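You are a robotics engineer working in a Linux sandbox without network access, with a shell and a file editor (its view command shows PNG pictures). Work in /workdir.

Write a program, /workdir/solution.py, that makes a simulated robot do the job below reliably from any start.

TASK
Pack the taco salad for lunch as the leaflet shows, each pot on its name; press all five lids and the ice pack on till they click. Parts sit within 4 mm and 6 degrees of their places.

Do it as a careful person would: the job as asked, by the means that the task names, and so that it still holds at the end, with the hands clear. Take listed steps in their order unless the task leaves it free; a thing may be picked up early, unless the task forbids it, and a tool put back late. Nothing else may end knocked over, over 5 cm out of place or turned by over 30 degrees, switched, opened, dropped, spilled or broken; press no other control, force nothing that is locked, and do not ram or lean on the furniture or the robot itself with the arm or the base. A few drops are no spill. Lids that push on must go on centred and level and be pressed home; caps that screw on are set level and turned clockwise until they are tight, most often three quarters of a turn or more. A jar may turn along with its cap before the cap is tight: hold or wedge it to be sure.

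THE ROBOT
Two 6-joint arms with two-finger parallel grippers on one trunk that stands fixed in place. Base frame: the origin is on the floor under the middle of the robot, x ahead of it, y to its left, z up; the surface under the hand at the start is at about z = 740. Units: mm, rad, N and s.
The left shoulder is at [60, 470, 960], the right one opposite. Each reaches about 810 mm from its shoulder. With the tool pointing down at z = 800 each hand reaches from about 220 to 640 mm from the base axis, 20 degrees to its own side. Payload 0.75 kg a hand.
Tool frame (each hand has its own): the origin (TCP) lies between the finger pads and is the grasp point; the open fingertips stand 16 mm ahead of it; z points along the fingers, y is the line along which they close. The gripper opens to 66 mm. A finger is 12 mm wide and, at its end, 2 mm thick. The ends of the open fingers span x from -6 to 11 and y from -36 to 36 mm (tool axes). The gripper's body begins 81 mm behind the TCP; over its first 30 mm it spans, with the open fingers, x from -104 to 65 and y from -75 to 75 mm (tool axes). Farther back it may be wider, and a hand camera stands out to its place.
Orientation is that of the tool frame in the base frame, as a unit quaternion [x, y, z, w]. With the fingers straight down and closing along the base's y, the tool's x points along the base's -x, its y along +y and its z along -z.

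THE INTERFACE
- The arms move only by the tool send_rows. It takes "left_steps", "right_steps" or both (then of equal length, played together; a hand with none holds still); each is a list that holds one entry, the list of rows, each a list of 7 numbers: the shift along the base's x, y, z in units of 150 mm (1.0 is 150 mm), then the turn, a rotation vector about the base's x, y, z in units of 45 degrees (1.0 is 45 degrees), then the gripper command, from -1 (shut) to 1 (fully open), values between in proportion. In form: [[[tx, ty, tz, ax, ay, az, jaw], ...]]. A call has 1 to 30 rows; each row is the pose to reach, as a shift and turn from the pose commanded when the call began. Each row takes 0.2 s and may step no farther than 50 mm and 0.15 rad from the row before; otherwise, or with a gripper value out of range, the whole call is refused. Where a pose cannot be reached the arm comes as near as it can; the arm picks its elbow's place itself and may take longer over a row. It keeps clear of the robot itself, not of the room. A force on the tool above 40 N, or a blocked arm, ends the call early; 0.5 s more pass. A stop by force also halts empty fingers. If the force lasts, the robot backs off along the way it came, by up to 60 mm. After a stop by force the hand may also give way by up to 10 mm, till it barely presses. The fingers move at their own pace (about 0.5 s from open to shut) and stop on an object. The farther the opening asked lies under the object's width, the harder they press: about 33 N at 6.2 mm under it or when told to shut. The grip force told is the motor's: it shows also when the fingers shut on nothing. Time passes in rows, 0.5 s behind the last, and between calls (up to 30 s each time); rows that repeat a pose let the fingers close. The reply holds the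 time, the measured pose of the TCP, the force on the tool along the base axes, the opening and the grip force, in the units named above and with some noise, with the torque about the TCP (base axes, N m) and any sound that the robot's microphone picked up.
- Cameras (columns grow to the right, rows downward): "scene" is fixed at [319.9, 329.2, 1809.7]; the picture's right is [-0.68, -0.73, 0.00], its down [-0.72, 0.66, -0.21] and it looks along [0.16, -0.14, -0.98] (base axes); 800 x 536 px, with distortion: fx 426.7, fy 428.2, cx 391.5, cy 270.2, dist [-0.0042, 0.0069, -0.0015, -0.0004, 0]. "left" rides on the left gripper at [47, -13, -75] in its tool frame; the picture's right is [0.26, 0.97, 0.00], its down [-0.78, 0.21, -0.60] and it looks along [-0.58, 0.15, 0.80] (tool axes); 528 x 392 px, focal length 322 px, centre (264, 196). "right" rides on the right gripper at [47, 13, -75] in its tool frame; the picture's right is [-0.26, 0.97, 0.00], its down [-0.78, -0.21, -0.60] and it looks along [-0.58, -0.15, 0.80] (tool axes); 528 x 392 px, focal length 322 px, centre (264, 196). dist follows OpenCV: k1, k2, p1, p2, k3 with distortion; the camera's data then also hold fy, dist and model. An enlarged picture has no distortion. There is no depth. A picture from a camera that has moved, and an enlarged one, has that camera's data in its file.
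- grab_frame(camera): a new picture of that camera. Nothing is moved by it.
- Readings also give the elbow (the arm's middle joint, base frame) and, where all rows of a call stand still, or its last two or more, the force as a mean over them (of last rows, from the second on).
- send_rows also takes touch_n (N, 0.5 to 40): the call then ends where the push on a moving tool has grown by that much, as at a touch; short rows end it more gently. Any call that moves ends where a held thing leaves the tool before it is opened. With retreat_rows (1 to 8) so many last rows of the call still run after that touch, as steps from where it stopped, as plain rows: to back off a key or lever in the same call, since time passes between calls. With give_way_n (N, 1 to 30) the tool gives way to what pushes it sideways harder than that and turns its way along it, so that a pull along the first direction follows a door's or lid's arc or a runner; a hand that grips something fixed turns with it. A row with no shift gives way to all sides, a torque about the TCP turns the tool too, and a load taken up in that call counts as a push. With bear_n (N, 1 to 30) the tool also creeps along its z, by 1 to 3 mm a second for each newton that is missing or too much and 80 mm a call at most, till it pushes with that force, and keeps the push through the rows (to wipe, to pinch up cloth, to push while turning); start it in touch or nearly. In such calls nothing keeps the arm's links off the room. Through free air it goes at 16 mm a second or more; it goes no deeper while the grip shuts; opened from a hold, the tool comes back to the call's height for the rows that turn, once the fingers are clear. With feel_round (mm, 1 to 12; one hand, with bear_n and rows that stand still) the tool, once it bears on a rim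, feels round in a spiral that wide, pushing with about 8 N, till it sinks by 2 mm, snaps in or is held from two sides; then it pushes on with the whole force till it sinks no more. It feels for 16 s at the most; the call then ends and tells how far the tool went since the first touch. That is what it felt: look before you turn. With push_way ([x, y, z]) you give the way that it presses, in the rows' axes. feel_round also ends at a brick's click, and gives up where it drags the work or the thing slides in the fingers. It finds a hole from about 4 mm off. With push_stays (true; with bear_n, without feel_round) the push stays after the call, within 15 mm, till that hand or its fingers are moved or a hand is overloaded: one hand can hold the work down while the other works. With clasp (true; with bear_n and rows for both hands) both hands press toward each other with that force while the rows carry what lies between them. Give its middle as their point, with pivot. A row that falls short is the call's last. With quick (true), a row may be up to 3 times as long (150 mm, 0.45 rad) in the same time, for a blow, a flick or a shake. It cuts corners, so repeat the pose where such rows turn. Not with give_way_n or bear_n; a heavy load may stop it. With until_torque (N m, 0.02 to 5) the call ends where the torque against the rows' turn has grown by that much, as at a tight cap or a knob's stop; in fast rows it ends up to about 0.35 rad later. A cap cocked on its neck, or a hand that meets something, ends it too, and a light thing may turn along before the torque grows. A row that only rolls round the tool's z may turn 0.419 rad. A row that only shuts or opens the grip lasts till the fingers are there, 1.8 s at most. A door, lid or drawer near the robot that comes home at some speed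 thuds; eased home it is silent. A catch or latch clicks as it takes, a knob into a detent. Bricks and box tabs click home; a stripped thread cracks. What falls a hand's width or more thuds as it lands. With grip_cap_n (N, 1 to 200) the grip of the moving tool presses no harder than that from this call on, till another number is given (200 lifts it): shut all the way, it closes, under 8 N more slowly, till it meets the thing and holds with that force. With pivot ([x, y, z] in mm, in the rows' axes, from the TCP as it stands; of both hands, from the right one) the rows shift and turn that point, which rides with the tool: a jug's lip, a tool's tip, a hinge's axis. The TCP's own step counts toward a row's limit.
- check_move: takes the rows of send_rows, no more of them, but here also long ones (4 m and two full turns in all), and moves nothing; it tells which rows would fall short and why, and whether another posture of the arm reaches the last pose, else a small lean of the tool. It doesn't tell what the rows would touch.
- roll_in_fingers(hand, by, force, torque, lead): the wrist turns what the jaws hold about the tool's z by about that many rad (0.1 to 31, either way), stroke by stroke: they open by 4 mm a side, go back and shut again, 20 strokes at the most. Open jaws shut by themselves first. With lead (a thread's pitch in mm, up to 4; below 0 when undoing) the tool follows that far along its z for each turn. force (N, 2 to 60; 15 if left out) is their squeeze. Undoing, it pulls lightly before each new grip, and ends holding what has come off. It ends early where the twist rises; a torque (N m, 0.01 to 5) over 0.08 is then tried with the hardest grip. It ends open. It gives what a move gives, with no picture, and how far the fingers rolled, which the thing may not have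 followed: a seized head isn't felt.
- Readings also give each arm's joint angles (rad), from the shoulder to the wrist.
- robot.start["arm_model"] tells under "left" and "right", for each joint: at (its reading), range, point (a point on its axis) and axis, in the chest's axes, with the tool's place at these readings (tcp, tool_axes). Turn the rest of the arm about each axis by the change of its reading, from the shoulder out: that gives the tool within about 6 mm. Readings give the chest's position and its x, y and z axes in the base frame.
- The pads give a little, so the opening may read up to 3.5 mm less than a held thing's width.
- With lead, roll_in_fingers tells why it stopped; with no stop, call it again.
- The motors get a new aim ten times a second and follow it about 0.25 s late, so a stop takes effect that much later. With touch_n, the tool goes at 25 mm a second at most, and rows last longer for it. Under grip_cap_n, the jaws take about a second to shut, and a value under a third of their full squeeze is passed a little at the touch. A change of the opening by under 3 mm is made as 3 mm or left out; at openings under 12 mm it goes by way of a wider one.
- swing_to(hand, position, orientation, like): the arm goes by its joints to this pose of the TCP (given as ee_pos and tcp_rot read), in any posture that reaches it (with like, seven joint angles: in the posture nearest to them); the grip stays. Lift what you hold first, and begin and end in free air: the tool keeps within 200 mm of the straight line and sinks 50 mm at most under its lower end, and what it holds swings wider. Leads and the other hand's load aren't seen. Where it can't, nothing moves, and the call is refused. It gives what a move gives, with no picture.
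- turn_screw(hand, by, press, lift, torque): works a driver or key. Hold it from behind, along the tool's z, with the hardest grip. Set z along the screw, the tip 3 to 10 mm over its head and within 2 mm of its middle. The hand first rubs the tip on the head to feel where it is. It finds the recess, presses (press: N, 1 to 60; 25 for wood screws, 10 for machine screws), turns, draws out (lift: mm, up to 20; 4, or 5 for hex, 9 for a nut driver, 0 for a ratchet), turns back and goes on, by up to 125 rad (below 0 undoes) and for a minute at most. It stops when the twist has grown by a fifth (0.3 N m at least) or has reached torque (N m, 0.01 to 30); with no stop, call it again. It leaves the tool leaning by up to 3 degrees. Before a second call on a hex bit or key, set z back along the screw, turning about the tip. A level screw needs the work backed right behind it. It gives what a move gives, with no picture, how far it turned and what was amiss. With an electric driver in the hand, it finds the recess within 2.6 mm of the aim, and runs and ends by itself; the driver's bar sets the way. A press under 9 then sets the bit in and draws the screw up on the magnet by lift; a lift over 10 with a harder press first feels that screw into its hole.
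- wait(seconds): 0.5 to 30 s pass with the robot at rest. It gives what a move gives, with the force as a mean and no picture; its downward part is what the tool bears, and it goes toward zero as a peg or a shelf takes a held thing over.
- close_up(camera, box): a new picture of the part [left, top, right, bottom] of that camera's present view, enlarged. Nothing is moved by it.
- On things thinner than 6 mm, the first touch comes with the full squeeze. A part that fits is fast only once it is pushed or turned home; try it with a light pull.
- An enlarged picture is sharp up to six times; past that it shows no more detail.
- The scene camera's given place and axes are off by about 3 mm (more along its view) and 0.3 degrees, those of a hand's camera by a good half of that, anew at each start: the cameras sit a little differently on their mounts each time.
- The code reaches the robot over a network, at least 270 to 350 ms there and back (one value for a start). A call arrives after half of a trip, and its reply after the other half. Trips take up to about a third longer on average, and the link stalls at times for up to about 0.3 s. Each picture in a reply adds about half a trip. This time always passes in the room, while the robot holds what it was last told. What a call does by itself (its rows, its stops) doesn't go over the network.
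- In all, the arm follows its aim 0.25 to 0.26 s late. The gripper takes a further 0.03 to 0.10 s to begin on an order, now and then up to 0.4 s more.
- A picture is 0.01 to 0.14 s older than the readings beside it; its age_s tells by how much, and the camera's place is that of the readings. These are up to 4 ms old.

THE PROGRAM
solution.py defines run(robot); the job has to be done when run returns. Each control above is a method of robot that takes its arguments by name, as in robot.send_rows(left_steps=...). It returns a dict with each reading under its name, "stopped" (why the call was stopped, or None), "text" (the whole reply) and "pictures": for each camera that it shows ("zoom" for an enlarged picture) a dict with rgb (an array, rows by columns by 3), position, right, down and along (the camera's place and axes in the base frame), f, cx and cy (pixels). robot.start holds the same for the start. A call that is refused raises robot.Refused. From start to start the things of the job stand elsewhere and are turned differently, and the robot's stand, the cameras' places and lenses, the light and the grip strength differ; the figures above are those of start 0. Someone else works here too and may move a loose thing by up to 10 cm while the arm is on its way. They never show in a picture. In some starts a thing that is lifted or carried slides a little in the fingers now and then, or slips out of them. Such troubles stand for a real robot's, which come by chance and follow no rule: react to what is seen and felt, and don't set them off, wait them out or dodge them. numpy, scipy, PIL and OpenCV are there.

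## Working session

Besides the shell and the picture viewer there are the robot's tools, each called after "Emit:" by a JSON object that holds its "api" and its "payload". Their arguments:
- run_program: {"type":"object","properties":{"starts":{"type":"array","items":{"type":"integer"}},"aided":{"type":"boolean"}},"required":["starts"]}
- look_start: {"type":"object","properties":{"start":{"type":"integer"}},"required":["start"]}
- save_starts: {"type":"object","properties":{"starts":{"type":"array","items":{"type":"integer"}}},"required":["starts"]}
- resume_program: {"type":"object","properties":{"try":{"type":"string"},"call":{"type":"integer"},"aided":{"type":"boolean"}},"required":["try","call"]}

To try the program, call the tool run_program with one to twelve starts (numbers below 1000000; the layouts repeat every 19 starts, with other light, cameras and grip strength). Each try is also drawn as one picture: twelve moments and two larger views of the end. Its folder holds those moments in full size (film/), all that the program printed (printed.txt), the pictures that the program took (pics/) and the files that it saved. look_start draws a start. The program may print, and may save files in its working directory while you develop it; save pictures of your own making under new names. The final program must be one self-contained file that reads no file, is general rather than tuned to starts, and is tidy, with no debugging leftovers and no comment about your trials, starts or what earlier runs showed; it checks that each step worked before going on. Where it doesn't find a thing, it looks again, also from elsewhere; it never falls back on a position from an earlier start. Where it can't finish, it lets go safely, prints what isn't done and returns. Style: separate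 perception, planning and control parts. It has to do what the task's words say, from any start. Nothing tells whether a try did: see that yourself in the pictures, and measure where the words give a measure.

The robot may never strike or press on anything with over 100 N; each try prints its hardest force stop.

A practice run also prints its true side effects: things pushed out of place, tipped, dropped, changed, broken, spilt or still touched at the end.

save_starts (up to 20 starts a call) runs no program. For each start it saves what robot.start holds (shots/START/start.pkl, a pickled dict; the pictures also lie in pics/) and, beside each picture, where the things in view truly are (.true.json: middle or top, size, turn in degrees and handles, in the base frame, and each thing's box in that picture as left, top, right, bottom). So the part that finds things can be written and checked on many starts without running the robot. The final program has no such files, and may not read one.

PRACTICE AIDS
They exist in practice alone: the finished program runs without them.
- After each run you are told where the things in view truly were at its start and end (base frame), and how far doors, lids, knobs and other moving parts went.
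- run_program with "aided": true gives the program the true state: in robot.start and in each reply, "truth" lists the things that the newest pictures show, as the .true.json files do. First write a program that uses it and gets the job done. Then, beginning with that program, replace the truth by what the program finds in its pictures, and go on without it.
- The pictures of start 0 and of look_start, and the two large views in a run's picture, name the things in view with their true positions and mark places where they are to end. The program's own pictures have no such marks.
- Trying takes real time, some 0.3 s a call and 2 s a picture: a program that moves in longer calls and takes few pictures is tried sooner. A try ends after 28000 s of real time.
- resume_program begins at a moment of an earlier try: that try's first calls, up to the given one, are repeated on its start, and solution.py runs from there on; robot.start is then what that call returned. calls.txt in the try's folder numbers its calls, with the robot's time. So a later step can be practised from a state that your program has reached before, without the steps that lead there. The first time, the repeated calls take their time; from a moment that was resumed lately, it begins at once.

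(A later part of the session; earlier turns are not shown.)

```bash
cd /workdir && cat src/30_fitting.py src/35_estimation.py src/40_finding.py
```

```text
# =====================================================================================================
# Perception: pictures, and fitting a part's edges to them
# =====================================================================================================

CHANNELS = {
    'light': lambda r, g, b: (r + g + b) / 3,
    'blue': lambda r, g, b: b,
    'clear': lambda r, g, b: 200 * (b - r) / (r + b + 20),
    'orange': lambda r, g, b: 400 * (r - g) / (r + g + 20),
    'teal': lambda r, g, b: 200 * (g - r) / (r + g + 20),
    'leaf': lambda r, g, b: 200 * (g - b) / (g + b + 20) + 400 * (g - r) / (r + g + 20),
}


class Picture:
    """An undistorted picture with its camera's pose, and the hulls that are known to block its view."""

    def __init__(self, shot, pose=None):
        self.rgb = np.asarray(shot['rgb'])
        if pose is None:
            pose = pose_of(shot['position'], orthonormal(np.transpose([shot['right'], shot['down'], shot['along']])))
        self.pose = self.told = pose
        self.carrier = self.mount = None
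        self.focal = shot['f']
        self.centre = np.array([shot['cx'], shot['cy']]) - 0.5
        self.blocked = np.zeros(self.rgb.shape[:2], np.uint8)
        self._channels = {}

    def fix_to(self, carrier):
        """Note the frame on which the camera rides, so that the picture can follow corrections to it."""
        self.carrier, self.mount = carrier, inverse(carrier.pose) @ self.pose
        return self

    def channel(self, name):
        if name not in self._channels:
            smooth = cv2.GaussianBlur(self.rgb.astype(np.float32), (0, 0), 0.7)
            self._channels[name] = CHANNELS[name](*cv2.split(smooth))
        return self._channels[name]

    def project(self, points):
        local = (points - self.pose[:3, 3]) @ self.pose[:3, :3]
        return self.focal * local[..., :2] / np.maximum(local[..., 2:], 2.0) + self.centre

    def mask_of(self, hulls, margin):
        """The blocked pixels, with those of these hulls (arrays of points) and a margin in mm round them."""
        mask = self.blocked.copy()
        for hull in hulls:
            depth = (hull - self.pose[:3, 3]) @ self.pose[:3, 2]
            if depth.max() > 10:
                polygon = cv2.convexHull(np.clip(self.project(hull), -2e4, 2e4).astype(np.int32))
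                cv2.fillConvexPoly(mask, polygon, 1)
                cv2.polylines(mask, [polygon], True, 1, int(2 * margin * self.focal / depth.max()) + 3)
        return mask

    def shows(self, pixels, mask):
        height, width = mask.shape
        inside = np.all((pixels > 2) & (pixels < [width - 3, height - 3]), axis=-1)
        columns, rows = np.moveaxis(np.where(inside[..., None], pixels, 0).astype(int), -1, 0)
        return inside & (mask[rows, columns] == 0)

    def sees(self, points, mask):
        return self.shows(self.project(points), mask) & ((points - self.pose[:3, 3]) @ self.pose[:3, 2] > 20)


def sample(image, pixels):
    pixels = pixels.astype(np.float32)
    return cv2.remap(image, pixels[..., 0], pixels[..., 1], cv2.INTER_LINEAR, borderMode=cv2.BORDER_REPLICATE)


@dataclass
class Fit:
    """A pose found in a picture, how firmly the edges hold it and which way they still pull it, and how
    many of the edge points sought were found."""
    pose: np.ndarray
    information: np.ndarray = field(default_factory=lambda: np.zeros((6, 6)))
    pull: np.ndarray = field(default_factory=lambda: np.zeros(6))
    found: int = 0
    sought: int = 0

    @property
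    def support(self):
        return self.found / max(self.sought, 1)

    @property
    def merit(self):
        return self.found - (self.sought - self.found) / 2

    def evidence(self, expected):
        return self.pull + self.information @ step_between(expected, self.pose)

    def surprise(self, expected, spread):
        """The squared number of standard deviations between this and a pose expected with that covariance."""
        weighted = np.linalg.solve(np.eye(6) + self.information @ spread, self.evidence(expected))
        left = step_between(expected, self.pose) - spread @ weighted
        return weighted @ spread @ weighted + left @ self.information @ left


def edge_responses(picture, shape, pose, mask, offsets):
    """For each visible edge point: the edge's strength at these pixel offsets across it, and how a pose
    step moves it across."""
    eye = carry(inverse(pose), picture.pose[:3, 3])
    responses, slopes = [np.zeros((0, len(offsets)))], [np.zeros((0, 6))]
    for edges in shape.edges(eye):
        points = carry(pose, edges.points)
        seen = picture.sees(points, mask)
        if not seen.any():
            continue
        points = points[seen]
        pixels = picture.project(points)
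        gain = np.stack([picture.project(points + 0.1 * axis) - pixels for axis in (X, Y, Z)], -1) * 10
        along = unit(np.einsum('nij,nj->ni', gain, edges.along[seen] @ pose[:3, :3].T))
        across = along[:, ::-1] * [1, -1]
        outward = np.einsum('ni,nij,nj->n', across, gain, edges.outward[seen] @ pose[:3, :3].T)
        across *= np.where(outward < 0, -1, 1)[:, None]
        slope = np.einsum('ni,nij->nj', across, gain)
        line = pixels[:, None] + offsets[:, None] * across[:, None]
        image = picture.channel(edges.channel)

        def level(shift):
            shifted = line + np.reshape(shift, (-1, 1, 1)) * across[:, None]
            return sum(sample(image, shifted + k * along[:, None]) for k in (-2, -1, 0, 1, 2)) / 5

        if edges.width:
            gap = edges.width * np.linalg.norm(slope, axis=1) / 2 + 1.5
            sides = level(gap), level(-gap)
            response = level(0.0) - 0.7 * np.maximum(*sides) - 0.3 * np.minimum(*sides)
        else:
            response = level(1.0) - level(-1.0)
        response = response * edges.sign if edges.sign else np.abs(response)
        responses.append(np.where(picture.shows(line, mask), response / edges.contrast, 0))
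        slopes.append(np.c_[slope, np.cross(points - pose[:3, 3], slope)])
    return np.vstack(responses), np.vstack(slopes)


def search_step(response, slopes, offsets, start, spread):
    """The pose step that puts most edge points on edges, by a narrowing random search."""
    random = np.random.default_rng(0)
    merit = np.clip(response, 0, None)
    merit = merit / (merit + 1)
    stiffness = np.linalg.inv(spread)
    rows = np.arange(len(merit))
    steps = np.vstack([np.zeros(6), start + random.normal(size=(1500, 6)) @ np.linalg.cholesky(spread).T])
    for slack in (5, 3, 2, 1, 0):
        wide = maximum_filter1d(merit, 2 * slack + 1) + maximum_filter1d(merit, slack | 1)
        wide[:, [0, -1]] = 0
        columns = np.clip(np.rint(steps @ slopes.T - offsets[0]), 0, len(offsets) - 1).astype(int)
        score = wide[rows, columns].mean(1) - 0.004 * np.sum((steps - start) @ stiffness * (steps - start), 1)
        best = steps[np.argsort(-score)[:25]]
        near = np.linalg.inv(slopes.T @ slopes / len(slopes) / (0.4 * slack + 0.2) ** 2 + 4 * stiffness)
        steps = np.vstack([best, np.repeat(best, 30, 0) + random.normal(size=(750, 6)) @ np.linalg.cholesky(near).T])
    return best[0]


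def fit_pose(picture, shape, guess, spread, hulls=(), margin=1.5):
    """Fit the shape's edges to the picture, starting from a guess with this covariance."""
    mask = picture.mask_of(hulls, margin)
    pose = guess
    for reach in (36, 12):
        offsets = np.arange(-reach, reach + 1.0)
        response, slopes = edge_responses(picture, shape, pose, mask, offsets)
        if len(slopes) < 8:
            return Fit(guess)
        pose = nudged(pose, search_step(response, slopes, offsets, step_between(pose, guess), spread))
    stiffness = np.linalg.inv(spread)
    offsets = np.arange(-3.5, 3.6, 0.5)
    for tolerance in (1.5, 1.0, 0.7):
        response, slopes = edge_responses(picture, shape, pose, mask, offsets)
        if len(slopes) < 8:
            return Fit(guess)
        peaks = 1 + np.argmax((response * np.exp(-(offsets / (3 * tolerance)) ** 2))[:, 1:-1], 1)
        before, peak, after = (response[np.arange(len(peaks)), peaks + k] for k in (-1, 0, 1))
        shifts = offsets[peaks] + 0.5 * np.clip((before - after) / np.minimum(2 * (before + after) - 4 * peak, -1e-6), -1, 1)
        strength = np.where(peak > 0.5, np.minimum(peak, 1.5) / 1.5, 0)
        home, step = step_between(pose, guess), np.zeros(6)
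        for _ in range(6):
            misses = shifts - slopes @ step
            weights = strength / (1 + (misses / tolerance) ** 2) ** 2
            information = slopes.T @ (slopes * weights[:, None])
            step = np.linalg.solve(information + stiffness, slopes.T @ (weights * shifts) + stiffness @ home)
        pose = nudged(pose, step)
    return Fit(pose, information, slopes.T @ (weights * shifts) - information @ step,
               int(np.sum((np.abs(misses) < 1.2) & (peak > 0.7))), len(misses))


# =====================================================================================================
# Perception: what is known of the poses, and how well
# =====================================================================================================

class Frame:
    """An estimated pose, kept in the frame of the base that it rides on. Its error is a step in its own axes."""

    def __init__(self, local=None):
        self.local, self.base = local, None

    @property
    def pose(self):
        return self.local if self.base is None else self.base.pose @ self.local

    @property
    def root(self):
        return self if self.base is None else self.base.root

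    def rides_on(self, other):
        return self is other or (self.base is not None and self.base.rides_on(other))

    def effect(self, point):
        return lever(self.pose, point)

    def correct(self, step):
        self.local = self.local @ pose_of(step[:3], turn(step[3:]))


class Part(Frame):
    def __init__(self, name, shape):
        super().__init__()
        self.name, self.shape = name, shape
        self.checked = False        # whether it has been seen to sit well on its base

    def distance(self, points):
        return self.shape.distance(carry(inverse(self.pose), points))


class Hand(Frame):
    """Where a hand truly is, from its readings and a model of their error.

    The parameters: a shift in the base frame, a shift in the tool frame, offsets of the six joints, further
    offsets of the joints that only turn the hand, and a small pose step that holds near this posture alone.
    """
    SPREAD = np.diag(np.square(np.r_[4, 4, 4, 2, 2, 2, np.full(6, 0.6 * DEG), np.array([0.3, 0.5, 0.5, 4, 4, 5]) * DEG,
                                     np.full(3, 0.6), np.full(3, 0.15 * DEG)]))

    def __init__(self, chain):
        super().__init__()
        self.chain = chain
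        self.values = np.zeros(len(self.SPREAD))
        self.joints = self.reading = None
        self.seen_at = np.zeros(6)

    def error(self, joints, values=None):
        """The pose step from the read pose of the hand to the true one."""
        values = self.values if values is None else values
        read = self.chain.forward(joints)
        position = self.chain.forward(joints + values[6:12])[:3, 3] + values[:3] + read[:3, :3] @ values[3:6]
        rotation = self.chain.forward(joints + values[6:12] + values[12:18])[:3, :3]
        return step_between(read, pose_of(position, rotation)) + values[18:]

    def take(self, joints, reading):
        self.joints, self.reading = joints, reading
        self.local = nudged(reading, self.error(joints))

    def effect(self, point):
        error = self.error(self.joints)
        slopes = np.transpose([(self.error(self.joints, self.values + 1e-4 * axis) - error) / 1e-4
                               for axis in np.eye(len(self.values))])
        return lever(pose_of(self.pose[:3, 3]), point) @ slopes

    def correct(self, step):
        self.values = self.values + step
        self.take(self.joints, self.reading)

    def fade(self):
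        """Forget of the local pose step as much as the arm has moved since the last call; return the shares kept."""
        kept = np.ones(len(self.values))
        kept[18:] = np.exp(-np.linalg.norm(self.joints - self.seen_at) / 0.8)
        self.seen_at = self.joints
        self.correct(self.values * (kept - 1))
        return kept


class Filter:
    """One Kalman filter for the errors of all frames, so that each picture corrects both hand and part."""

    def __init__(self):
        self.slots, self.spread = {}, np.zeros((0, 0))

    def loosen(self, frame, spread, kept=1.0):
        """Add to a frame's covariance, after scaling down its old error."""
        if frame not in self.slots:
            self.slots[frame] = slice(len(self.spread), len(self.spread) + len(spread))
            self.spread = np.pad(self.spread, (0, len(spread)))
        slot = self.slots[frame]
        self.spread[slot] *= np.reshape(kept, (-1, 1))
        self.spread[:, slot] *= kept
        self.spread[slot, slot] += spread

    def slopes(self, frame, point):
        """How the errors move something that rides on this frame at this point."""
        slopes = np.zeros((6, len(self.spread)))
        while frame is not None:
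            slopes[:, self.slots[frame]] = frame.effect(point)
            frame = frame.base
        return slopes

    def update(self, slopes, information, evidence, noise):
        """Take in a measurement, given in information form and with this further noise."""
        reach = self.spread @ slopes.T
        gain = reach @ np.linalg.inv(np.eye(6) + information @ (slopes @ reach + noise))
        self.spread = self.spread - gain @ information @ reach.T
        self.spread = (self.spread + self.spread.T) / 2
        for frame, slot in self.slots.items():
            frame.correct(gain[slot] @ evidence)


# =====================================================================================================
# Perception: searching the table
# =====================================================================================================

WORK_AREA = np.array([[200.0, -520], [860, 620]])
LOOKING_DOWN = np.array([[0, -1.0, 0], [-1, 0, 0], [0, 0, -1]])
SCAN_SCALE, SEARCH_SCALE = 0.8, 2.4         # mm a pixel
COLOUR_TOLERANCE = np.array([0.25, 0.15, 0.17])


def table_grid(z, scale):
    x, y = np.meshgrid(*(np.arange(high, low, -scale) for low, high in WORK_AREA.T), indexing='ij')
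    return np.dstack([x, y, np.full_like(x, z)])


def view_from_above(pictures):
    """Pictures from one place, joined and turned as if the camera had looked straight down.
    Each is laid over those before it, with their exposure."""
    eye, points = pictures[0].pose[:3, 3], table_grid(TABLE, SCAN_SCALE)
    rgb, blocked = np.zeros(points.shape, np.uint8), np.ones(points.shape[:2], np.uint8)
    for picture in pictures:
        shown = picture.sees(points, picture.blocked) & pictures[0].sees(points, pictures[0].blocked)
        colours, overlap = sample(picture.rgb, picture.project(points)), shown & (blocked == 0)
        gain = (rgb[overlap].mean(0) + 1) / (colours[overlap].mean(0) + 1) if overlap.any() else 1
        rgb[shown], blocked[shown] = np.minimum(colours[shown] * gain, 255), 0
    cy, cx = (WORK_AREA[1] - eye[:2]) / SCAN_SCALE + 0.5
    view = Picture(dict(rgb=rgb, f=(eye[2] - TABLE) / SCAN_SCALE, cx=cx, cy=cy), pose_of(eye, LOOKING_DOWN))
    view.blocked = blocked
    return view


def scan_table(robot, camera, whole):
    """A sharp view from above of all that this picture shows of the table, made of enlarged pictures."""
    size = np.array(whole.rgb.shape[1::-1])
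    grid = table_grid(TABLE, 50)
    grid = grid[whole.sees(grid, whole.blocked)]
    pixels = whole.project(grid)
    zoom = np.median((grid - whole.pose[:3, 3]) @ whole.pose[:3, 2]) / whole.focal / SCAN_SCALE
    tile = size / np.clip(zoom, 1, 5)
    low, span = pixels.min(0), np.maximum(np.ptp(pixels, axis=0) - tile, 0)
    counts = np.ceil(span / (0.94 * tile)).astype(int) + 1
    pictures = [whole]
    for corner in itertools.product(*map(np.linspace, low, low + span, counts)):
        corner = np.minimum(corner, size - tile)
        if np.any(np.all((pixels >= corner) & (pixels <= corner + tile), 1)):
            box = [int(value) for value in np.r_[corner, corner + tile]]
            pictures.append(Picture(robot.close_up(camera=camera, box=box)['pictures']['zoom']))
            pictures[-1].pose = whole.pose @ inverse(whole.told) @ pictures[-1].told
    return view_from_above(pictures)


def colour_likeness(view, colour):
    """How near each pixel is to this colour, which is given against that of the wooden table."""
    red, green, blue = cv2.split(np.log(cv2.GaussianBlur(view.rgb, (0, 0), 2) + np.float32(12)))
    colours = np.dstack([(red + green + blue) / 3, red - green, green - blue])
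    wood = (view.blocked == 0) & np.all((colours > [4.1, 0.05, 0.15]) & (colours < [5.5, 0.45, 0.75]), -1)
    table = np.median(colours[wood][::20], 0) if wood.any() else np.array([4.85, 0.2, 0.4])
    tolerance = COLOUR_TOLERANCE + 0.15 * np.abs(colour)
    return 1 / (1 + np.sum(((colours - table - colour) / tolerance) ** 2, -1, dtype=np.float32) / 4) ** 2


def sharp_steps(view):
    """How much of a sharp edge between wood and wood each pixel shows; the soft grain counts for little."""
    light = np.log(view.channel('light') + 12)
    wood = cv2.erode(colour_likeness(view, (-0.1, 0, 0)), np.ones((9, 9))) > 0.3
    return np.minimum(np.abs(light - cv2.GaussianBlur(light, (0, 0), 2)) / 0.025, 1) * wood


def likely_poses(view, shape, floor, hulls):
    """The few poses on this floor at which the view looks most like the part, leaving out these hulls.
    A part without a colour of its own is sought by its outline."""
    half, corner, height = shape.face
    points = table_grid(floor + height, SEARCH_SCALE)
    likeness = sharp_steps(view) if shape.colour is None else colour_likeness(view, shape.colour)
    likeness = sample(cv2.blur(likeness, (3, 3)), view.project(points)) * view.sees(points, view.mask_of(hulls, 0))
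    reach = int((np.hypot(*half) + 12) / SEARCH_SCALE)
    patch = np.moveaxis(np.mgrid[reach:-reach - 1:-1, reach:-reach - 1:-1], 0, -1) * SEARCH_SCALE
    yaws = [0.0] if len(shape.turns) > 2 else np.arange(0, np.pi, (2 if shape.colour is None else 5) * DEG)
    scores = []
    for yaw in yaws:
        outside = outline_distance(patch @ turn(Z * yaw)[:2, :2], half, corner)
        inner = np.abs(outside) < 2.2 if shape.colour is None else (outside < -1) & (outside > -22)
        outer = (outside > 4) & (outside < 11)
        scores.append(cv2.filter2D(likeness, -1, inner / inner.sum() - outer / outer.sum(), borderType=cv2.BORDER_CONSTANT))
    best, poses = np.max(scores, 0), []
    for _ in range(4):
        row, column = np.unravel_index(np.argmax(best), best.shape)
        if best[row, column] > 0.1:
            yaw = yaws[np.argmax([score[row, column] for score in scores])]
            poses.append((best[row, column], flat_pose([*points[row, column, :2], floor], yaw)))
        best[np.linalg.norm(points - points[row, column], axis=-1) < 1.2 * half[0]] = 0
    return poses


def printed(word, width):
    """The word in bold letters, as ink on a label of 160 x 52 pixels."""
    ink = cv2.putText(np.zeros((80, 360), np.uint8), word, (10, 60), cv2.FONT_HERSHEY_SIMPLEX, 2, 255, 8)
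    left, top, length, height = cv2.boundingRect(ink)
    scale = width / length
    warp = np.array([[scale, 0, 80 - scale * (left + length / 2)], [0, scale, 26 - scale * (top + height / 2)]])
    return cv2.GaussianBlur(cv2.warpAffine(ink.astype(np.float32), warp, (160, 52)), (0, 0), 2)


def label_scores(picture, holder):
    """How well each of the holder's labels (rows) reads as each filling's name (columns)."""
    pose = holder.pose
    x, y = np.meshgrid(np.arange(-20, 20, 0.25), np.arange(6.5, -6.5, -0.25))
    scores = np.zeros((4, 4))
    for row, well in enumerate(Holder.wells):
        points = np.dstack([x + well[0], y + well[1] + Holder.label_shift, np.full_like(x, Holder.label_z)])
        shown = holder.shape.shows_in_well(points, well, carry(inverse(pose), picture.pose[:3, 3]))
        shown &= picture.sees(carry(pose, points), picture.blocked)
        if shown.mean() > 0.5:
            light = sample(picture.channel('light'), picture.project(carry(pose, points)))[shown]
            for column, word in enumerate(FILLINGS):
                inks = [np.roll(printed(word, width), shift, 1)[shown] for width in range(136, 157, 4) for shift in (-3, 0, 3)]
                scores[row, column] = max(unit(ink - ink.mean()) @ unit(light.mean() - light) for ink in inks)
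    return scores


def read_names(scores):
    """The name on each of the holder's labels, from their scores in several pictures."""
    means = np.sum(scores, 0) / np.maximum(np.count_nonzero(scores, 0), 1)
    order = max(itertools.permutations(range(4)), key=lambda order: means[range(4), order].sum())
    if np.sort(means[range(4), order])[1] < 0.45:
        raise Trouble('the labels on the holder cannot be read')
    return [list(FILLINGS)[index] for index in order]
```

```bash
cd /workdir && cat src/45_sight.py src/50_control.py
```

```text
# =====================================================================================================
# Perception: the things of the job, and what pictures tell about them
# =====================================================================================================

SEARCH_MARGIN = spread_of(1, 1, 0.3, 0.3)
LEAST_SUPPORT = 0.55
MOST_SURPRISE = 25.0
IN_FINGERS = np.diag(np.square([0.8, 0.3, 0.8, 0.5 * DEG, 1 * DEG, 0.5 * DEG]))       # in the tool's axes
SLID_IN_FINGERS = np.diag(np.square([5, 0.5, 5, 2 * DEG, 9 * DEG, 2 * DEG]))


def doubt_about(shape, sideways, height, tilt):
    return spread_of(sideways, height, tilt, min(sideways / shape.half[0] / DEG, 20))


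def fit_noise(picture, shape, fit):
    """The part of a fit's error that more edge points would not lessen. It is largest along the line of sight."""
    sight = fit.pose[:3, 3] - picture.pose[:3, 3]
    distance = np.linalg.norm(sight)
    blur = (0.1 + 0.3 * distance / picture.focal) * (1 + 180 * (1 - fit.support) ** 2 / np.sqrt(fit.found))
    noise = spread_of(blur, blur, *[0.1 + blur / shape.half[0] / DEG / 2] * 2)
    noise[:3, :3] += np.outer(sight, sight) * (blur / 2 / min(shape.half)) ** 2
    return noise


def find_mount(arm):
    """Where the camera sits on the hand, from the open fingers in its picture; None if they do not show."""
    picture = Picture(arm.grab_frame(), HAND_CAMERA[arm.side])
    fit = fit_pose(picture, Fingers(arm.opening), np.eye(4), spread_of(2, 2, 0.25, 0.25))
    return inverse(fit.pose) @ HAND_CAMERA[arm.side] if fit.support > 0.6 else None


class World:
    def __init__(self, hands):
        self.tub, self.holder = Part('tub', Tub()), Part('holder', Holder())
        self.pots = {name: Part(f'{name.lower()} pot', Pot(colour)) for name, colour in FILLINGS.items()}
        self.lids = [Part('pot lid', PotLid()) for _ in self.pots]
        self.fork, self.tub_lid, self.ice = Part('fork', Fork()), Part('tub lid', TubLid()), Part('ice pack', IcePack())
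        self.boards = [Part('grey board', Board((145.0, 85.0), (0.12, -0.26, -0.43))), Part('wooden board', Board((110.0, 80.0)))]
        self.everything = [self.tub_lid, self.holder, self.tub, *self.lids, self.ice, self.fork, *self.pots.values(), *self.boards]
        self.filter, self.scene = Filter(), Frame()
        for hand in hands:
            self.filter.loosen(hand, Hand.SPREAD)

    @property
    def parts(self):
        """All that lies at a known place and is not in a hand."""
        return [part for part in self.everything if part.local is not None and isinstance(part.root, Part)]

    def others(self, part):
        return [other for other in self.parts if not other.rides_on(part)]

    def put(self, part, pose, spread, base=None):
        """Start the part's estimate anew."""
        part.base, part.local = base, pose if base is None else inverse(base.pose) @ pose
        part.checked = False
        self.filter.loosen(part, spread, kept=0)

    def put_in_hand(self, part, hand, grip):
        """The pads have squared and centred the part that was taken with this grip."""
        held = inverse(hand.pose) @ part.pose
        pinch = carry(held, grip[:3, 3])
        squared = pose_of(pinch * [1, 0, 1], turn(np.cross(held[:3, :3] @ grip[:3, 1], Y))) @ pose_of(-pinch) @ held
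        to_part = lever(inverse(squared), np.zeros(3))
        self.put(part, hand.pose @ squared, to_part @ IN_FINGERS @ to_part.T, hand)

    def jostle(self, part):
        """Something touched the part, so that the large parts under it may have slid a little."""
        while part is not None:
            if part.shape.large:
                self.filter.loosen(part, doubt_about(part.shape, 1, 0, 0))
            part = part.base

    # ---- pictures

    def photograph(self, arm):
        """A picture from a hand camera, with the fingers masked."""
        picture = Picture(arm.grab_frame())
        kept = arm.hand.fade()
        self.filter.loosen(arm.hand, Hand.SPREAD * (1 - kept ** 2), kept)
        picture.pose = arm.pose @ arm.mount
        picture.blocked = picture.mask_of([carry(arm.pose, hull) for hull in finger_hulls(arm.opening)], 1.0)
        return picture.fix_to(arm.hand)

    def scan_by_hand(self, arm):
        return scan_table(arm.robot, arm.side, self.photograph(arm)).fix_to(arm.hand)

    def scan_by_scene_camera(self, robot):
        picture = Picture(robot.grab_frame(camera='scene')['pictures']['scene'])
        if self.scene.local is None:
            self.scene.local = picture.told
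            self.filter.loosen(self.scene, spread_of(4, 8, 0.35, 0.35))
        picture.pose = self.scene.pose
        return scan_table(robot, 'scene', picture).fix_to(self.scene)

    # ---- measuring

    def appearance(self, part):
        """The part's edges, with those of what sits well on the holder, less what other parts hide."""
        if isinstance(part.root, Hand):
            return part.shape
        members = [part] + [other for other in self.parts if part is self.holder and other.checked
                            and other is not part and other.rides_on(part)]
        bystanders = [other for other in self.parts if other not in members + self.boards + [self.tub]
                      and apart(other.pose, part.pose) < other.shape.half[0] + part.shape.half[0] + 30]
        to_part = inverse(part.pose)
        return Group(*([(other.shape, to_part @ other.pose) for other in parts] for parts in (members, bystanders)))

    def held_hulls(self, part):
        loads = [other for other in self.everything if other is not part and isinstance(other.root, Hand)]
        return [hull for load in loads for hull in load.shape.hulls(load.pose)]

    def doubts(self, part):
        """The ways in which the part may be farther from its estimate than was thought: (frame, covariance)."""
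        doubts = [(part, np.zeros((6, 6)))]
        if isinstance(part.root, Hand):
            to_part = lever(inverse(part.local), np.zeros(3))
            return doubts + [(part, to_part @ SLID_IN_FINGERS @ to_part.T * scale) for scale in (0.1, 1)]
        doubts.append((part.root, doubt_about(part.root.shape, 7, 0, 0)))
        if part.base is not None or not part.shape.large:
            doubts.append((part, doubt_about(part.shape, 5, 5, 3 if part.shape.large else 9)))
        return doubts

    def slopes(self, picture, part, point):
        return self.filter.slopes(part, point) - self.filter.slopes(picture.carrier, point)

    def absorb(self, picture, part, fit):
        noise = fit_noise(picture, part.shape, fit)
        swing = 0.12 * angle_between(part.pose[:3, 2], fit.pose[:3, 2])
        noise += np.diag(np.repeat([swing * np.linalg.norm(fit.pose[:3, 3] - picture.pose[:3, 3]), swing], 3) ** 2)
        self.filter.update(self.slopes(picture, part, fit.pose[:3, 3]), fit.information, fit.evidence(part.pose), noise)
        picture.pose = picture.carrier.pose @ picture.mount

    def measure(self, picture, part):
        """Correct the estimates from the part's edges near where it is expected. Returns True if it is
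        seen there, False if it is not, and None if too little of that place is in view to tell."""
        shape, pose, hulls = self.appearance(part), part.pose, self.held_hulls(part)
        slopes = self.slopes(picture, part, pose[:3, 3])
        options = []
        for frame, doubt in self.doubts(part):
            effect = frame.effect(pose[:3, 3])
            spread = slopes @ self.filter.spread @ slopes.T + effect @ doubt @ effect.T
            fit = fit_pose(picture, shape, pose, 2 * spread + SEARCH_MARGIN, hulls)
            if not options and fit.sought < 20:
                return None
            if fit.support >= LEAST_SUPPORT and fit.found >= 15:
                surprise = fit.surprise(pose, spread + fit_noise(picture, part.shape, fit))
                options.append((fit, max(surprise, MOST_SURPRISE), frame, doubt))
                if fit.support > 0.93 and surprise < MOST_SURPRISE:
                    break
            else:
                options.append((Fit(pose), np.inf, frame, doubt))
        best = max(option[0].merit for option in options)
        if best <= 0:
            return False
        fit, _, frame, doubt = min((option for option in options if option[0].merit > 0.9 * best), key=lambda option: option[1])
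        self.filter.loosen(frame, doubt)
        self.absorb(picture, part, fit)
        return True

    # ---- finding

    def landmark(self, part):
        """What shows best where this loose part is: itself, or the topmost large part on it."""
        return next((other for other in (self.tub_lid, self.holder) if other.rides_on(part)), part)

    def find(self, view, part, found):
        """Seek a loose part all over the view, apart from those found already; return whether it is there."""
        mark = self.landmark(part)
        shape = mark.shape if mark is part else self.appearance(mark)
        floor = mark.pose[2, 3] if mark is not part else TABLE if part.shape.large else TABLE + 5
        hulls = [hull for other in found if other not in self.boards for hull in other.shape.hulls(other.pose)]
        options = []
        for score, pose in likely_poses(view, mark.shape, floor, hulls):
            slopes = self.filter.slopes(view.carrier, pose[:3, 3])
            camera = slopes @ self.filter.spread @ slopes.T
            sight = (pose - view.pose)[:3, 3] / (pose - view.pose)[2, 3]
            spread = spread_of(5, 2, 0.2, 3) + block_diag(np.outer(sight, sight) * camera[2, 2], camera[3:, 3:])
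            for yaw in (0, np.pi)[:1 + (len(mark.shape.turns) <= 2)]:
                fit = fit_pose(view, shape, pose @ spin(yaw), spread, hulls if part in self.boards else ())
                as_before = mark.local is not None and fit.pose[:3, 0] @ mark.pose[:3, 0] > 0
                if fit.found >= 25 and score + fit.support > mark.shape.least_match:
                    options.append((score + fit.support + 0.06 * as_before, fit))
        if not options:
            return False
        fit = max(options, key=lambda option: option[0])[1]
        pose = flat_pose([*fit.pose[:2, 3], floor], yaw_of(fit.pose))
        if mark is not part:
            pose = levelled(pose @ inverse(mark.pose) @ part.pose)
        self.put(part, pose, doubt_about(part.shape, 100, *((0.3, 0.05) if part.shape.large else (3, 1))))
        self.absorb(view, mark, fit)
        return True

    def find_all(self, view, missing):
        """Look for these loose parts, first where they were and then everywhere; return those still missing."""
        missing = [part for part in missing if part.local is None or not self.measure(view, self.landmark(part))]
        for part in list(missing):
            if self.find(view, part, [other for other in self.parts if other.root not in missing]):
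                missing.remove(part)
        return missing


# =====================================================================================================
# Control: kinematics, and motion that allows for the joints' friction
# =====================================================================================================

JOINTS = [0, 1, 3, 4, 5, 6]         # the entries of the joint readings that move
FULL_OPENING = 66.0
JOINT_PLAY = np.array([2.3, 0, 5.5, 1.9, 1.6, 2.2]) / 1000          # how far a joint trails its command, rad
PLAY_BY_LEVER = np.array([0, 2.85, 0, 0, 0, 0]) / 1e5               # and more for each mm of the hand's lever on it
SAG_BY_LEVER = np.array([0, 4.15, 2.7, 0, 0, 0]) / 1e5
JOINT_STIFFNESS = np.array([250, 350, 300, 80, 120, 40]) * 1000.0   # N mm / rad
ENCODER_STEP = 0.0015
JOINT_MARGIN = np.array([0.12, 0.035, 0.12, 0.12, 0.12, 0.2])
LEAST_BEND = 0.38                   # of the elbow
LEAST_WRIST_BEND = 0.12
STAND_FRONT, STAND_TOP = 180.0, 865.0       # of the robot's own stand, which the hand has to keep off
OPEN_HAND = hand_points(FULL_OPENING)


class Chain:
    """Forward and inverse kinematics of an arm, from the robot's own model of it."""

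    def __init__(self, model, chest):
        self.home = np.array(model['at'])[JOINTS]
        self.limits = np.array(model['range'])[JOINTS]
        self.points = carry(chest, model['point'])[JOINTS]
        self.axes = unit(np.array(model['axis'])[JOINTS] @ chest[:3, :3].T)
        self.tool = chest @ pose_of(model['tcp'], orthonormal(np.transpose(model['tool_axes'])))
        self.shoulder = self.points[1]

    def links(self, joints):
        link = np.eye(4)
        for point, axis, angle in zip(self.points, self.axes, joints - self.home):
            rotation = turn(axis * angle)
            link = link @ pose_of(point - rotation @ point, rotation)
            yield link

    def forward(self, joints):
        return list(self.links(joints))[-1] @ self.tool

    def jacobian(self, joints):
        links = list(self.links(joints))
        tip = (links[-1] @ self.tool)[:3, 3]
        axes = np.array([link[:3, :3] @ axis for link, axis in zip(links, self.axes)])
        points = np.array([carry(link, point) for link, point in zip(links, self.points)])
        return np.c_[np.cross(axes, tip - points), axes].T

    def solve(self, pose):
        """The elbow-up joint angles of a pose, or None if it is beyond the arm's length."""
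        axes = self.axes
        upper, fore = self.points[2] - self.shoulder, self.points[4] - self.points[2]
        motion = pose @ inverse(self.tool)
        wrist = carry(motion, self.points[4]) - self.shoulder
        cosine = (wrist @ wrist - upper @ upper - fore @ fore) / (2 * np.linalg.norm(upper) * np.linalg.norm(fore))
        if abs(cosine) >= 1:
            return None
        change = np.zeros(6)
        change[0] = angle_about(axes[0], upper + fore, wrist)
        change[2] = np.arccos(cosine) - angle_between(upper, fore)
        waist, elbow = turn(axes[0] * change[0]), turn(axes[2] * change[2])
        change[1] = angle_about(axes[1], upper + elbow @ fore, waist.T @ wrist)
        rest = (waist @ turn(axes[1] * change[1]) @ elbow).T @ motion[:3, :3]
        forearm, hand = axes[3] * np.sign(axes[3] @ fore), axes[5] * np.sign(axes[5] @ self.tool[:3, 2])
        change[4] = angle_between(forearm, rest @ hand) - angle_between(forearm, hand)
        pitch = turn(axes[4] * change[4])
        change[3] = angle_about(axes[3], pitch @ hand, rest @ hand)
        change[5] = turn_vector((turn(axes[3] * change[3]) @ pitch).T @ rest) @ axes[5]
        return wrapped(self.home + change)

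    def lead(self, joints, directions):
        """How far the command has to be ahead of the joints for them to get there, moving in these directions."""
        levers = -self.jacobian(joints)[2]
        return (JOINT_PLAY + PLAY_BY_LEVER * np.abs(levers)) * directions - SAG_BY_LEVER * levers

    def comfortable(self, joints):
        """Whether these angles keep clear of the joints' ends and of the singular postures."""
        return bool(joints is not None and np.all(joints > self.limits[:, 0] + JOINT_MARGIN)
                    and np.all(joints < self.limits[:, 1] - JOINT_MARGIN)
                    and joints[2] > LEAST_BEND and joints[4] > LEAST_WRIST_BEND and abs(joints[3]) < 1.45)


class Arm:
    """One arm. All poses given to it or asked of it are true poses of the hand, as far as they are known."""

    def __init__(self, robot, side):
        self.robot, self.side = robot, side
        start = robot.start
        self.chain = Chain(start['arm_model'][side], pose_of(start['chest position'], np.transpose(start['chest axes'])))
        self.hand = Hand(self.chain)
        self.trim, self.trim_gain = np.zeros(6), 0.7        # the pose step added to all commands, and how fast it is learnt
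        self.mount = HAND_CAMERA[side]
        self.jaw = FULL_OPENING
        self.grip = self.load = None        # how the fingers are set on a part, and that part once it is lifted
        self.clicks = 0
        self.parked = False
        self.take(start)
        self.command = self.hand.reading

    def take(self, reply):
        def value(name):
            return reply[f'{self.side}_{name}']

        reading = pose_of(value('ee_pos'), Rotation.from_quat(value('tcp_rot')).as_matrix())
        solved = self.chain.solve(reading)
        read = np.array(value('joint angles'))[JOINTS]
        self.hand.take(solved if solved is not None and np.abs(solved - read).max() < 0.02 else read, reading)
        self.opening = value('gripper_width')
        self.force = np.array(reply.get(f'{self.side}_mean force', value('force')))
        self.listen(reply)

    def listen(self, reply):
        self.clicks += any(sound in reply['text'] for sound in ('snap', 'click'))

    @property
    def pose(self):
        return self.hand.pose

    @property
    def joints(self):
        return self.hand.joints

    @property
    def holding(self):
        """Whether the fingers stand as wide as what they were set on."""
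        return self.grip is not None and -4.5 < self.opening - self.grip.handle.width < 3

    def joints_for(self, pose, rounds=3):
        """The joint readings at which the hand truly has this pose, or None."""
        joints = self.chain.solve(pose)
        if joints is None:
            joints = self.chain.solve(pose_of(0.85 * pose[:3, 3] + 0.15 * self.chain.shoulder, pose[:3, :3]))
        for _ in range(rounds):
            if joints is not None:
                joints = self.chain.solve(nudged(pose, -self.hand.error(joints)))
        return joints

    def strain(self, pose):
        """How awkward the pose is for this arm; infinite if it is out of reach."""
        joints = self.joints_for(pose, 1)
        if not self.chain.comfortable(joints):
            return np.inf
        if pose[0, 3] < STAND_FRONT + 150:
            points = carry(self.chain.forward(joints), OPEN_HAND)
            if np.any((points[:, 0] < STAND_FRONT) & (points[:, 2] < STAND_TOP)):
                return np.inf
        return (max(0.8 - joints[2], 0) / 0.25) ** 2 + (max(0.5 - joints[4], 0) / 0.2) ** 2 + (joints[5] / 2.5) ** 2

    def within_reach(self, pose):
        """The pose, drawn toward the shoulder or pushed away from it as little as it takes to reach it."""
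        inward = unit((self.chain.shoulder - pose[:3, 3]) * [1, 1, 0])
        for shift in sorted(np.arange(-120, 160, 4), key=abs):
            shifted = pose_of(pose[:3, 3] + shift * inward, pose[:3, :3])
            if self.strain(shifted) < np.inf:
                return shifted
        raise Trouble(f'the {self.side} arm cannot take that pose')

    def grab_frame(self):
        reply = self.robot.grab_frame(camera=self.side)
        self.listen(reply)
        return reply['pictures'][self.side]

    def command_for(self, joints, directions):
        return nudged(self.chain.forward(joints + self.chain.lead(joints, directions)), self.trim)

    def play(self, commands, **options):
        """Send these commanded poses as rows, splitting steps that are too long for one."""
        poses, last = [], self.command
        for pose in commands:
            step = step_between(last, pose)
            count = int(max(np.linalg.norm(step[:3]) / 48, np.linalg.norm(step[3:]) / 0.145)) + 1
            poses += [nudged(last, step * (k + 1) / count) for k in range(count)]
            last = pose
        jaw = float(np.clip(2 * self.jaw / FULL_OPENING - 1, -1, 1))
        self.parked = False
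        for batch in np.array_split(poses, len(poses) // 25 + 1):
            steps = [step_between(self.command, pose) / np.repeat([150, 45 * DEG], 3) for pose in batch]
            reply = self.robot.send_rows(**{f'{self.side}_steps': [[[*map(float, step), jaw] for step in steps]]}, **options)
            self.take(reply)
            self.command = batch[-1]
            if reply['stopped'] or 'out of reach' in reply['text']:
                self.command = self.hand.reading if 'the measured one' in reply['text'] else self.command_for(self.joints, 0)
                self.trim_gain = 0.7
                raise Trouble(f'the {self.side} arm stopped: {reply["stopped"] or "out of reach"}')

    def follow(self, path, free=True):
        """Move the joints along this path, leading each by its friction, and leave them at rest.
        A move through free air also corrects the trim."""
        anchor, commands, directions = self.joints, [], np.zeros(6)
        for joints in path:
            moving = np.abs(joints - anchor) > 0.5 * ENCODER_STEP
            directions = np.where(moving, np.sign(joints - anchor), directions)
            anchor = np.where(moving, joints, anchor)
            commands.append(self.command_for(joints, directions))
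        self.play(commands + [commands[-1]] * 2 + [self.command_for(path[-1], 0.3 * directions)] * 2)
        if free:
            self.trim += self.trim_gain * step_between(self.hand.reading, self.chain.forward(path[-1]))
            self.trim_gain = max(0.6 * self.trim_gain, 0.1)

    def path_to(self, poses):
        path = [self.joints_for(pose) for pose in poses]
        if any(joints is None or np.any(np.clip(joints, *self.chain.limits.T) != joints) or joints[2] < 0.25 for joints in path):
            raise Trouble(f'the {self.side} arm cannot reach that far')
        return path

    def line(self, goal, pace=15.0, free=True):
        """Move straight to the goal, by about `pace` mm a row."""
        start = self.pose
        step = step_between(start, goal)
        count = int(max(np.linalg.norm(step[:3]), 200 * np.linalg.norm(step[3:])) / pace) + 1
        self.follow(self.path_to([nudged(start, step * (k + 1) / count) for k in range(count)]), free)

    def travel(self, goal):
        """Swing round the shoulder to the goal, no lower than the straight way there."""
        start, first, last = self.pose, self.joints, self.path_to([goal])[0]
        length = max(np.linalg.norm(goal[:3, 3] - start[:3, 3]) / 28, np.abs(last - first).max() / 0.1)
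        path = []
        for share in (1 - np.cos(np.linspace(0, np.pi, int(1.3 * length) + 3)[1:-1])) / 2:
            joints = first + share * (last - first)
            height = nudged(self.chain.forward(joints), self.hand.error(joints))[2, 3]
            sag = start[2, 3] + share * (goal[2, 3] - start[2, 3]) - height
            lifted = self.chain.solve(raised(self.chain.forward(joints), max(sag, 0)))
            path.append(lifted if self.chain.comfortable(lifted) and np.abs(lifted - joints).max() < 0.3 else joints)
        self.follow(path + [last])

    def settle(self, goal, tolerance=0.8, point=FINGER_END, tries=4):
        """Go to the goal and correct till this point of the hand is within the tolerance (mm) sideways."""
        for _ in range(tries):
            miss = carry(goal, point) - carry(self.pose, point)
            turned = np.linalg.norm(step_between(self.pose, goal)[3:])
            if np.linalg.norm(miss * [1, 1, 0.5]) < tolerance and turned < tolerance * 0.8 * DEG:
                break
            self.line(goal, pace=10)

    def lower(self, goal, stride=5.0):
        """Go down toward the goal in short moves till something stops the hand; return the height left."""
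        left = self.pose[2, 3] - goal[2, 3]
        while left > 1:
            aim = left - left / np.ceil(left / stride)
            self.line(raised(goal, aim), pace=4, free=False)
            before, left = left, self.pose[2, 3] - goal[2, 3]
            if before - left < 0.4 * (before - aim):
                self.push(goal, 6)
                before, left = left, self.pose[2, 3] - goal[2, 3]
                if before - left < 0.8:
                    break
        return left

    def push(self, over, force):
        """Press straight down with this force, while the hand keeps its place over that pose."""
        joints = self.path_to([raised(over, self.pose[2, 3] - over[2, 3])])[0]
        jacobian = self.chain.jacobian(joints)
        sinking = np.linalg.solve(jacobian, np.r_[-Z, 0, 0, 0])
        torques = jacobian.T @ np.r_[-force * Z, np.cross(over[:3, :3] @ FINGER_END, -force * Z)]
        self.play([self.command_for(joints + torques / JOINT_STIFFNESS, np.clip(sinking / 0.0005, -1, 1))] * 4)

    def set_jaw(self, opening, squeeze=200):
        if opening != self.jaw:
            self.jaw = opening
            self.play([self.command] * 4, grip_cap_n=squeeze)

    def park_pose(self):
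        return pose_of(self.chain.shoulder + [215, 30 * np.sign(self.chain.shoulder[1]), 70], hand_rotation(0, 0))

    def park(self):
        """Swing out to the arm's own side, clear of the table. This also makes the command known again."""
        pose, like = self.park_pose(), np.zeros(7)
        like[JOINTS] = self.chain.solve(pose)
        self.take(self.robot.swing_to(hand=self.side, position=pose[:3, 3].tolist(), like=like.tolist(),
                                      orientation=Rotation.from_matrix(pose[:3, :3]).as_quat().tolist()))
        self.command, self.parked = pose, True
        self.trim, self.trim_gain = np.zeros(6), 0.3
```

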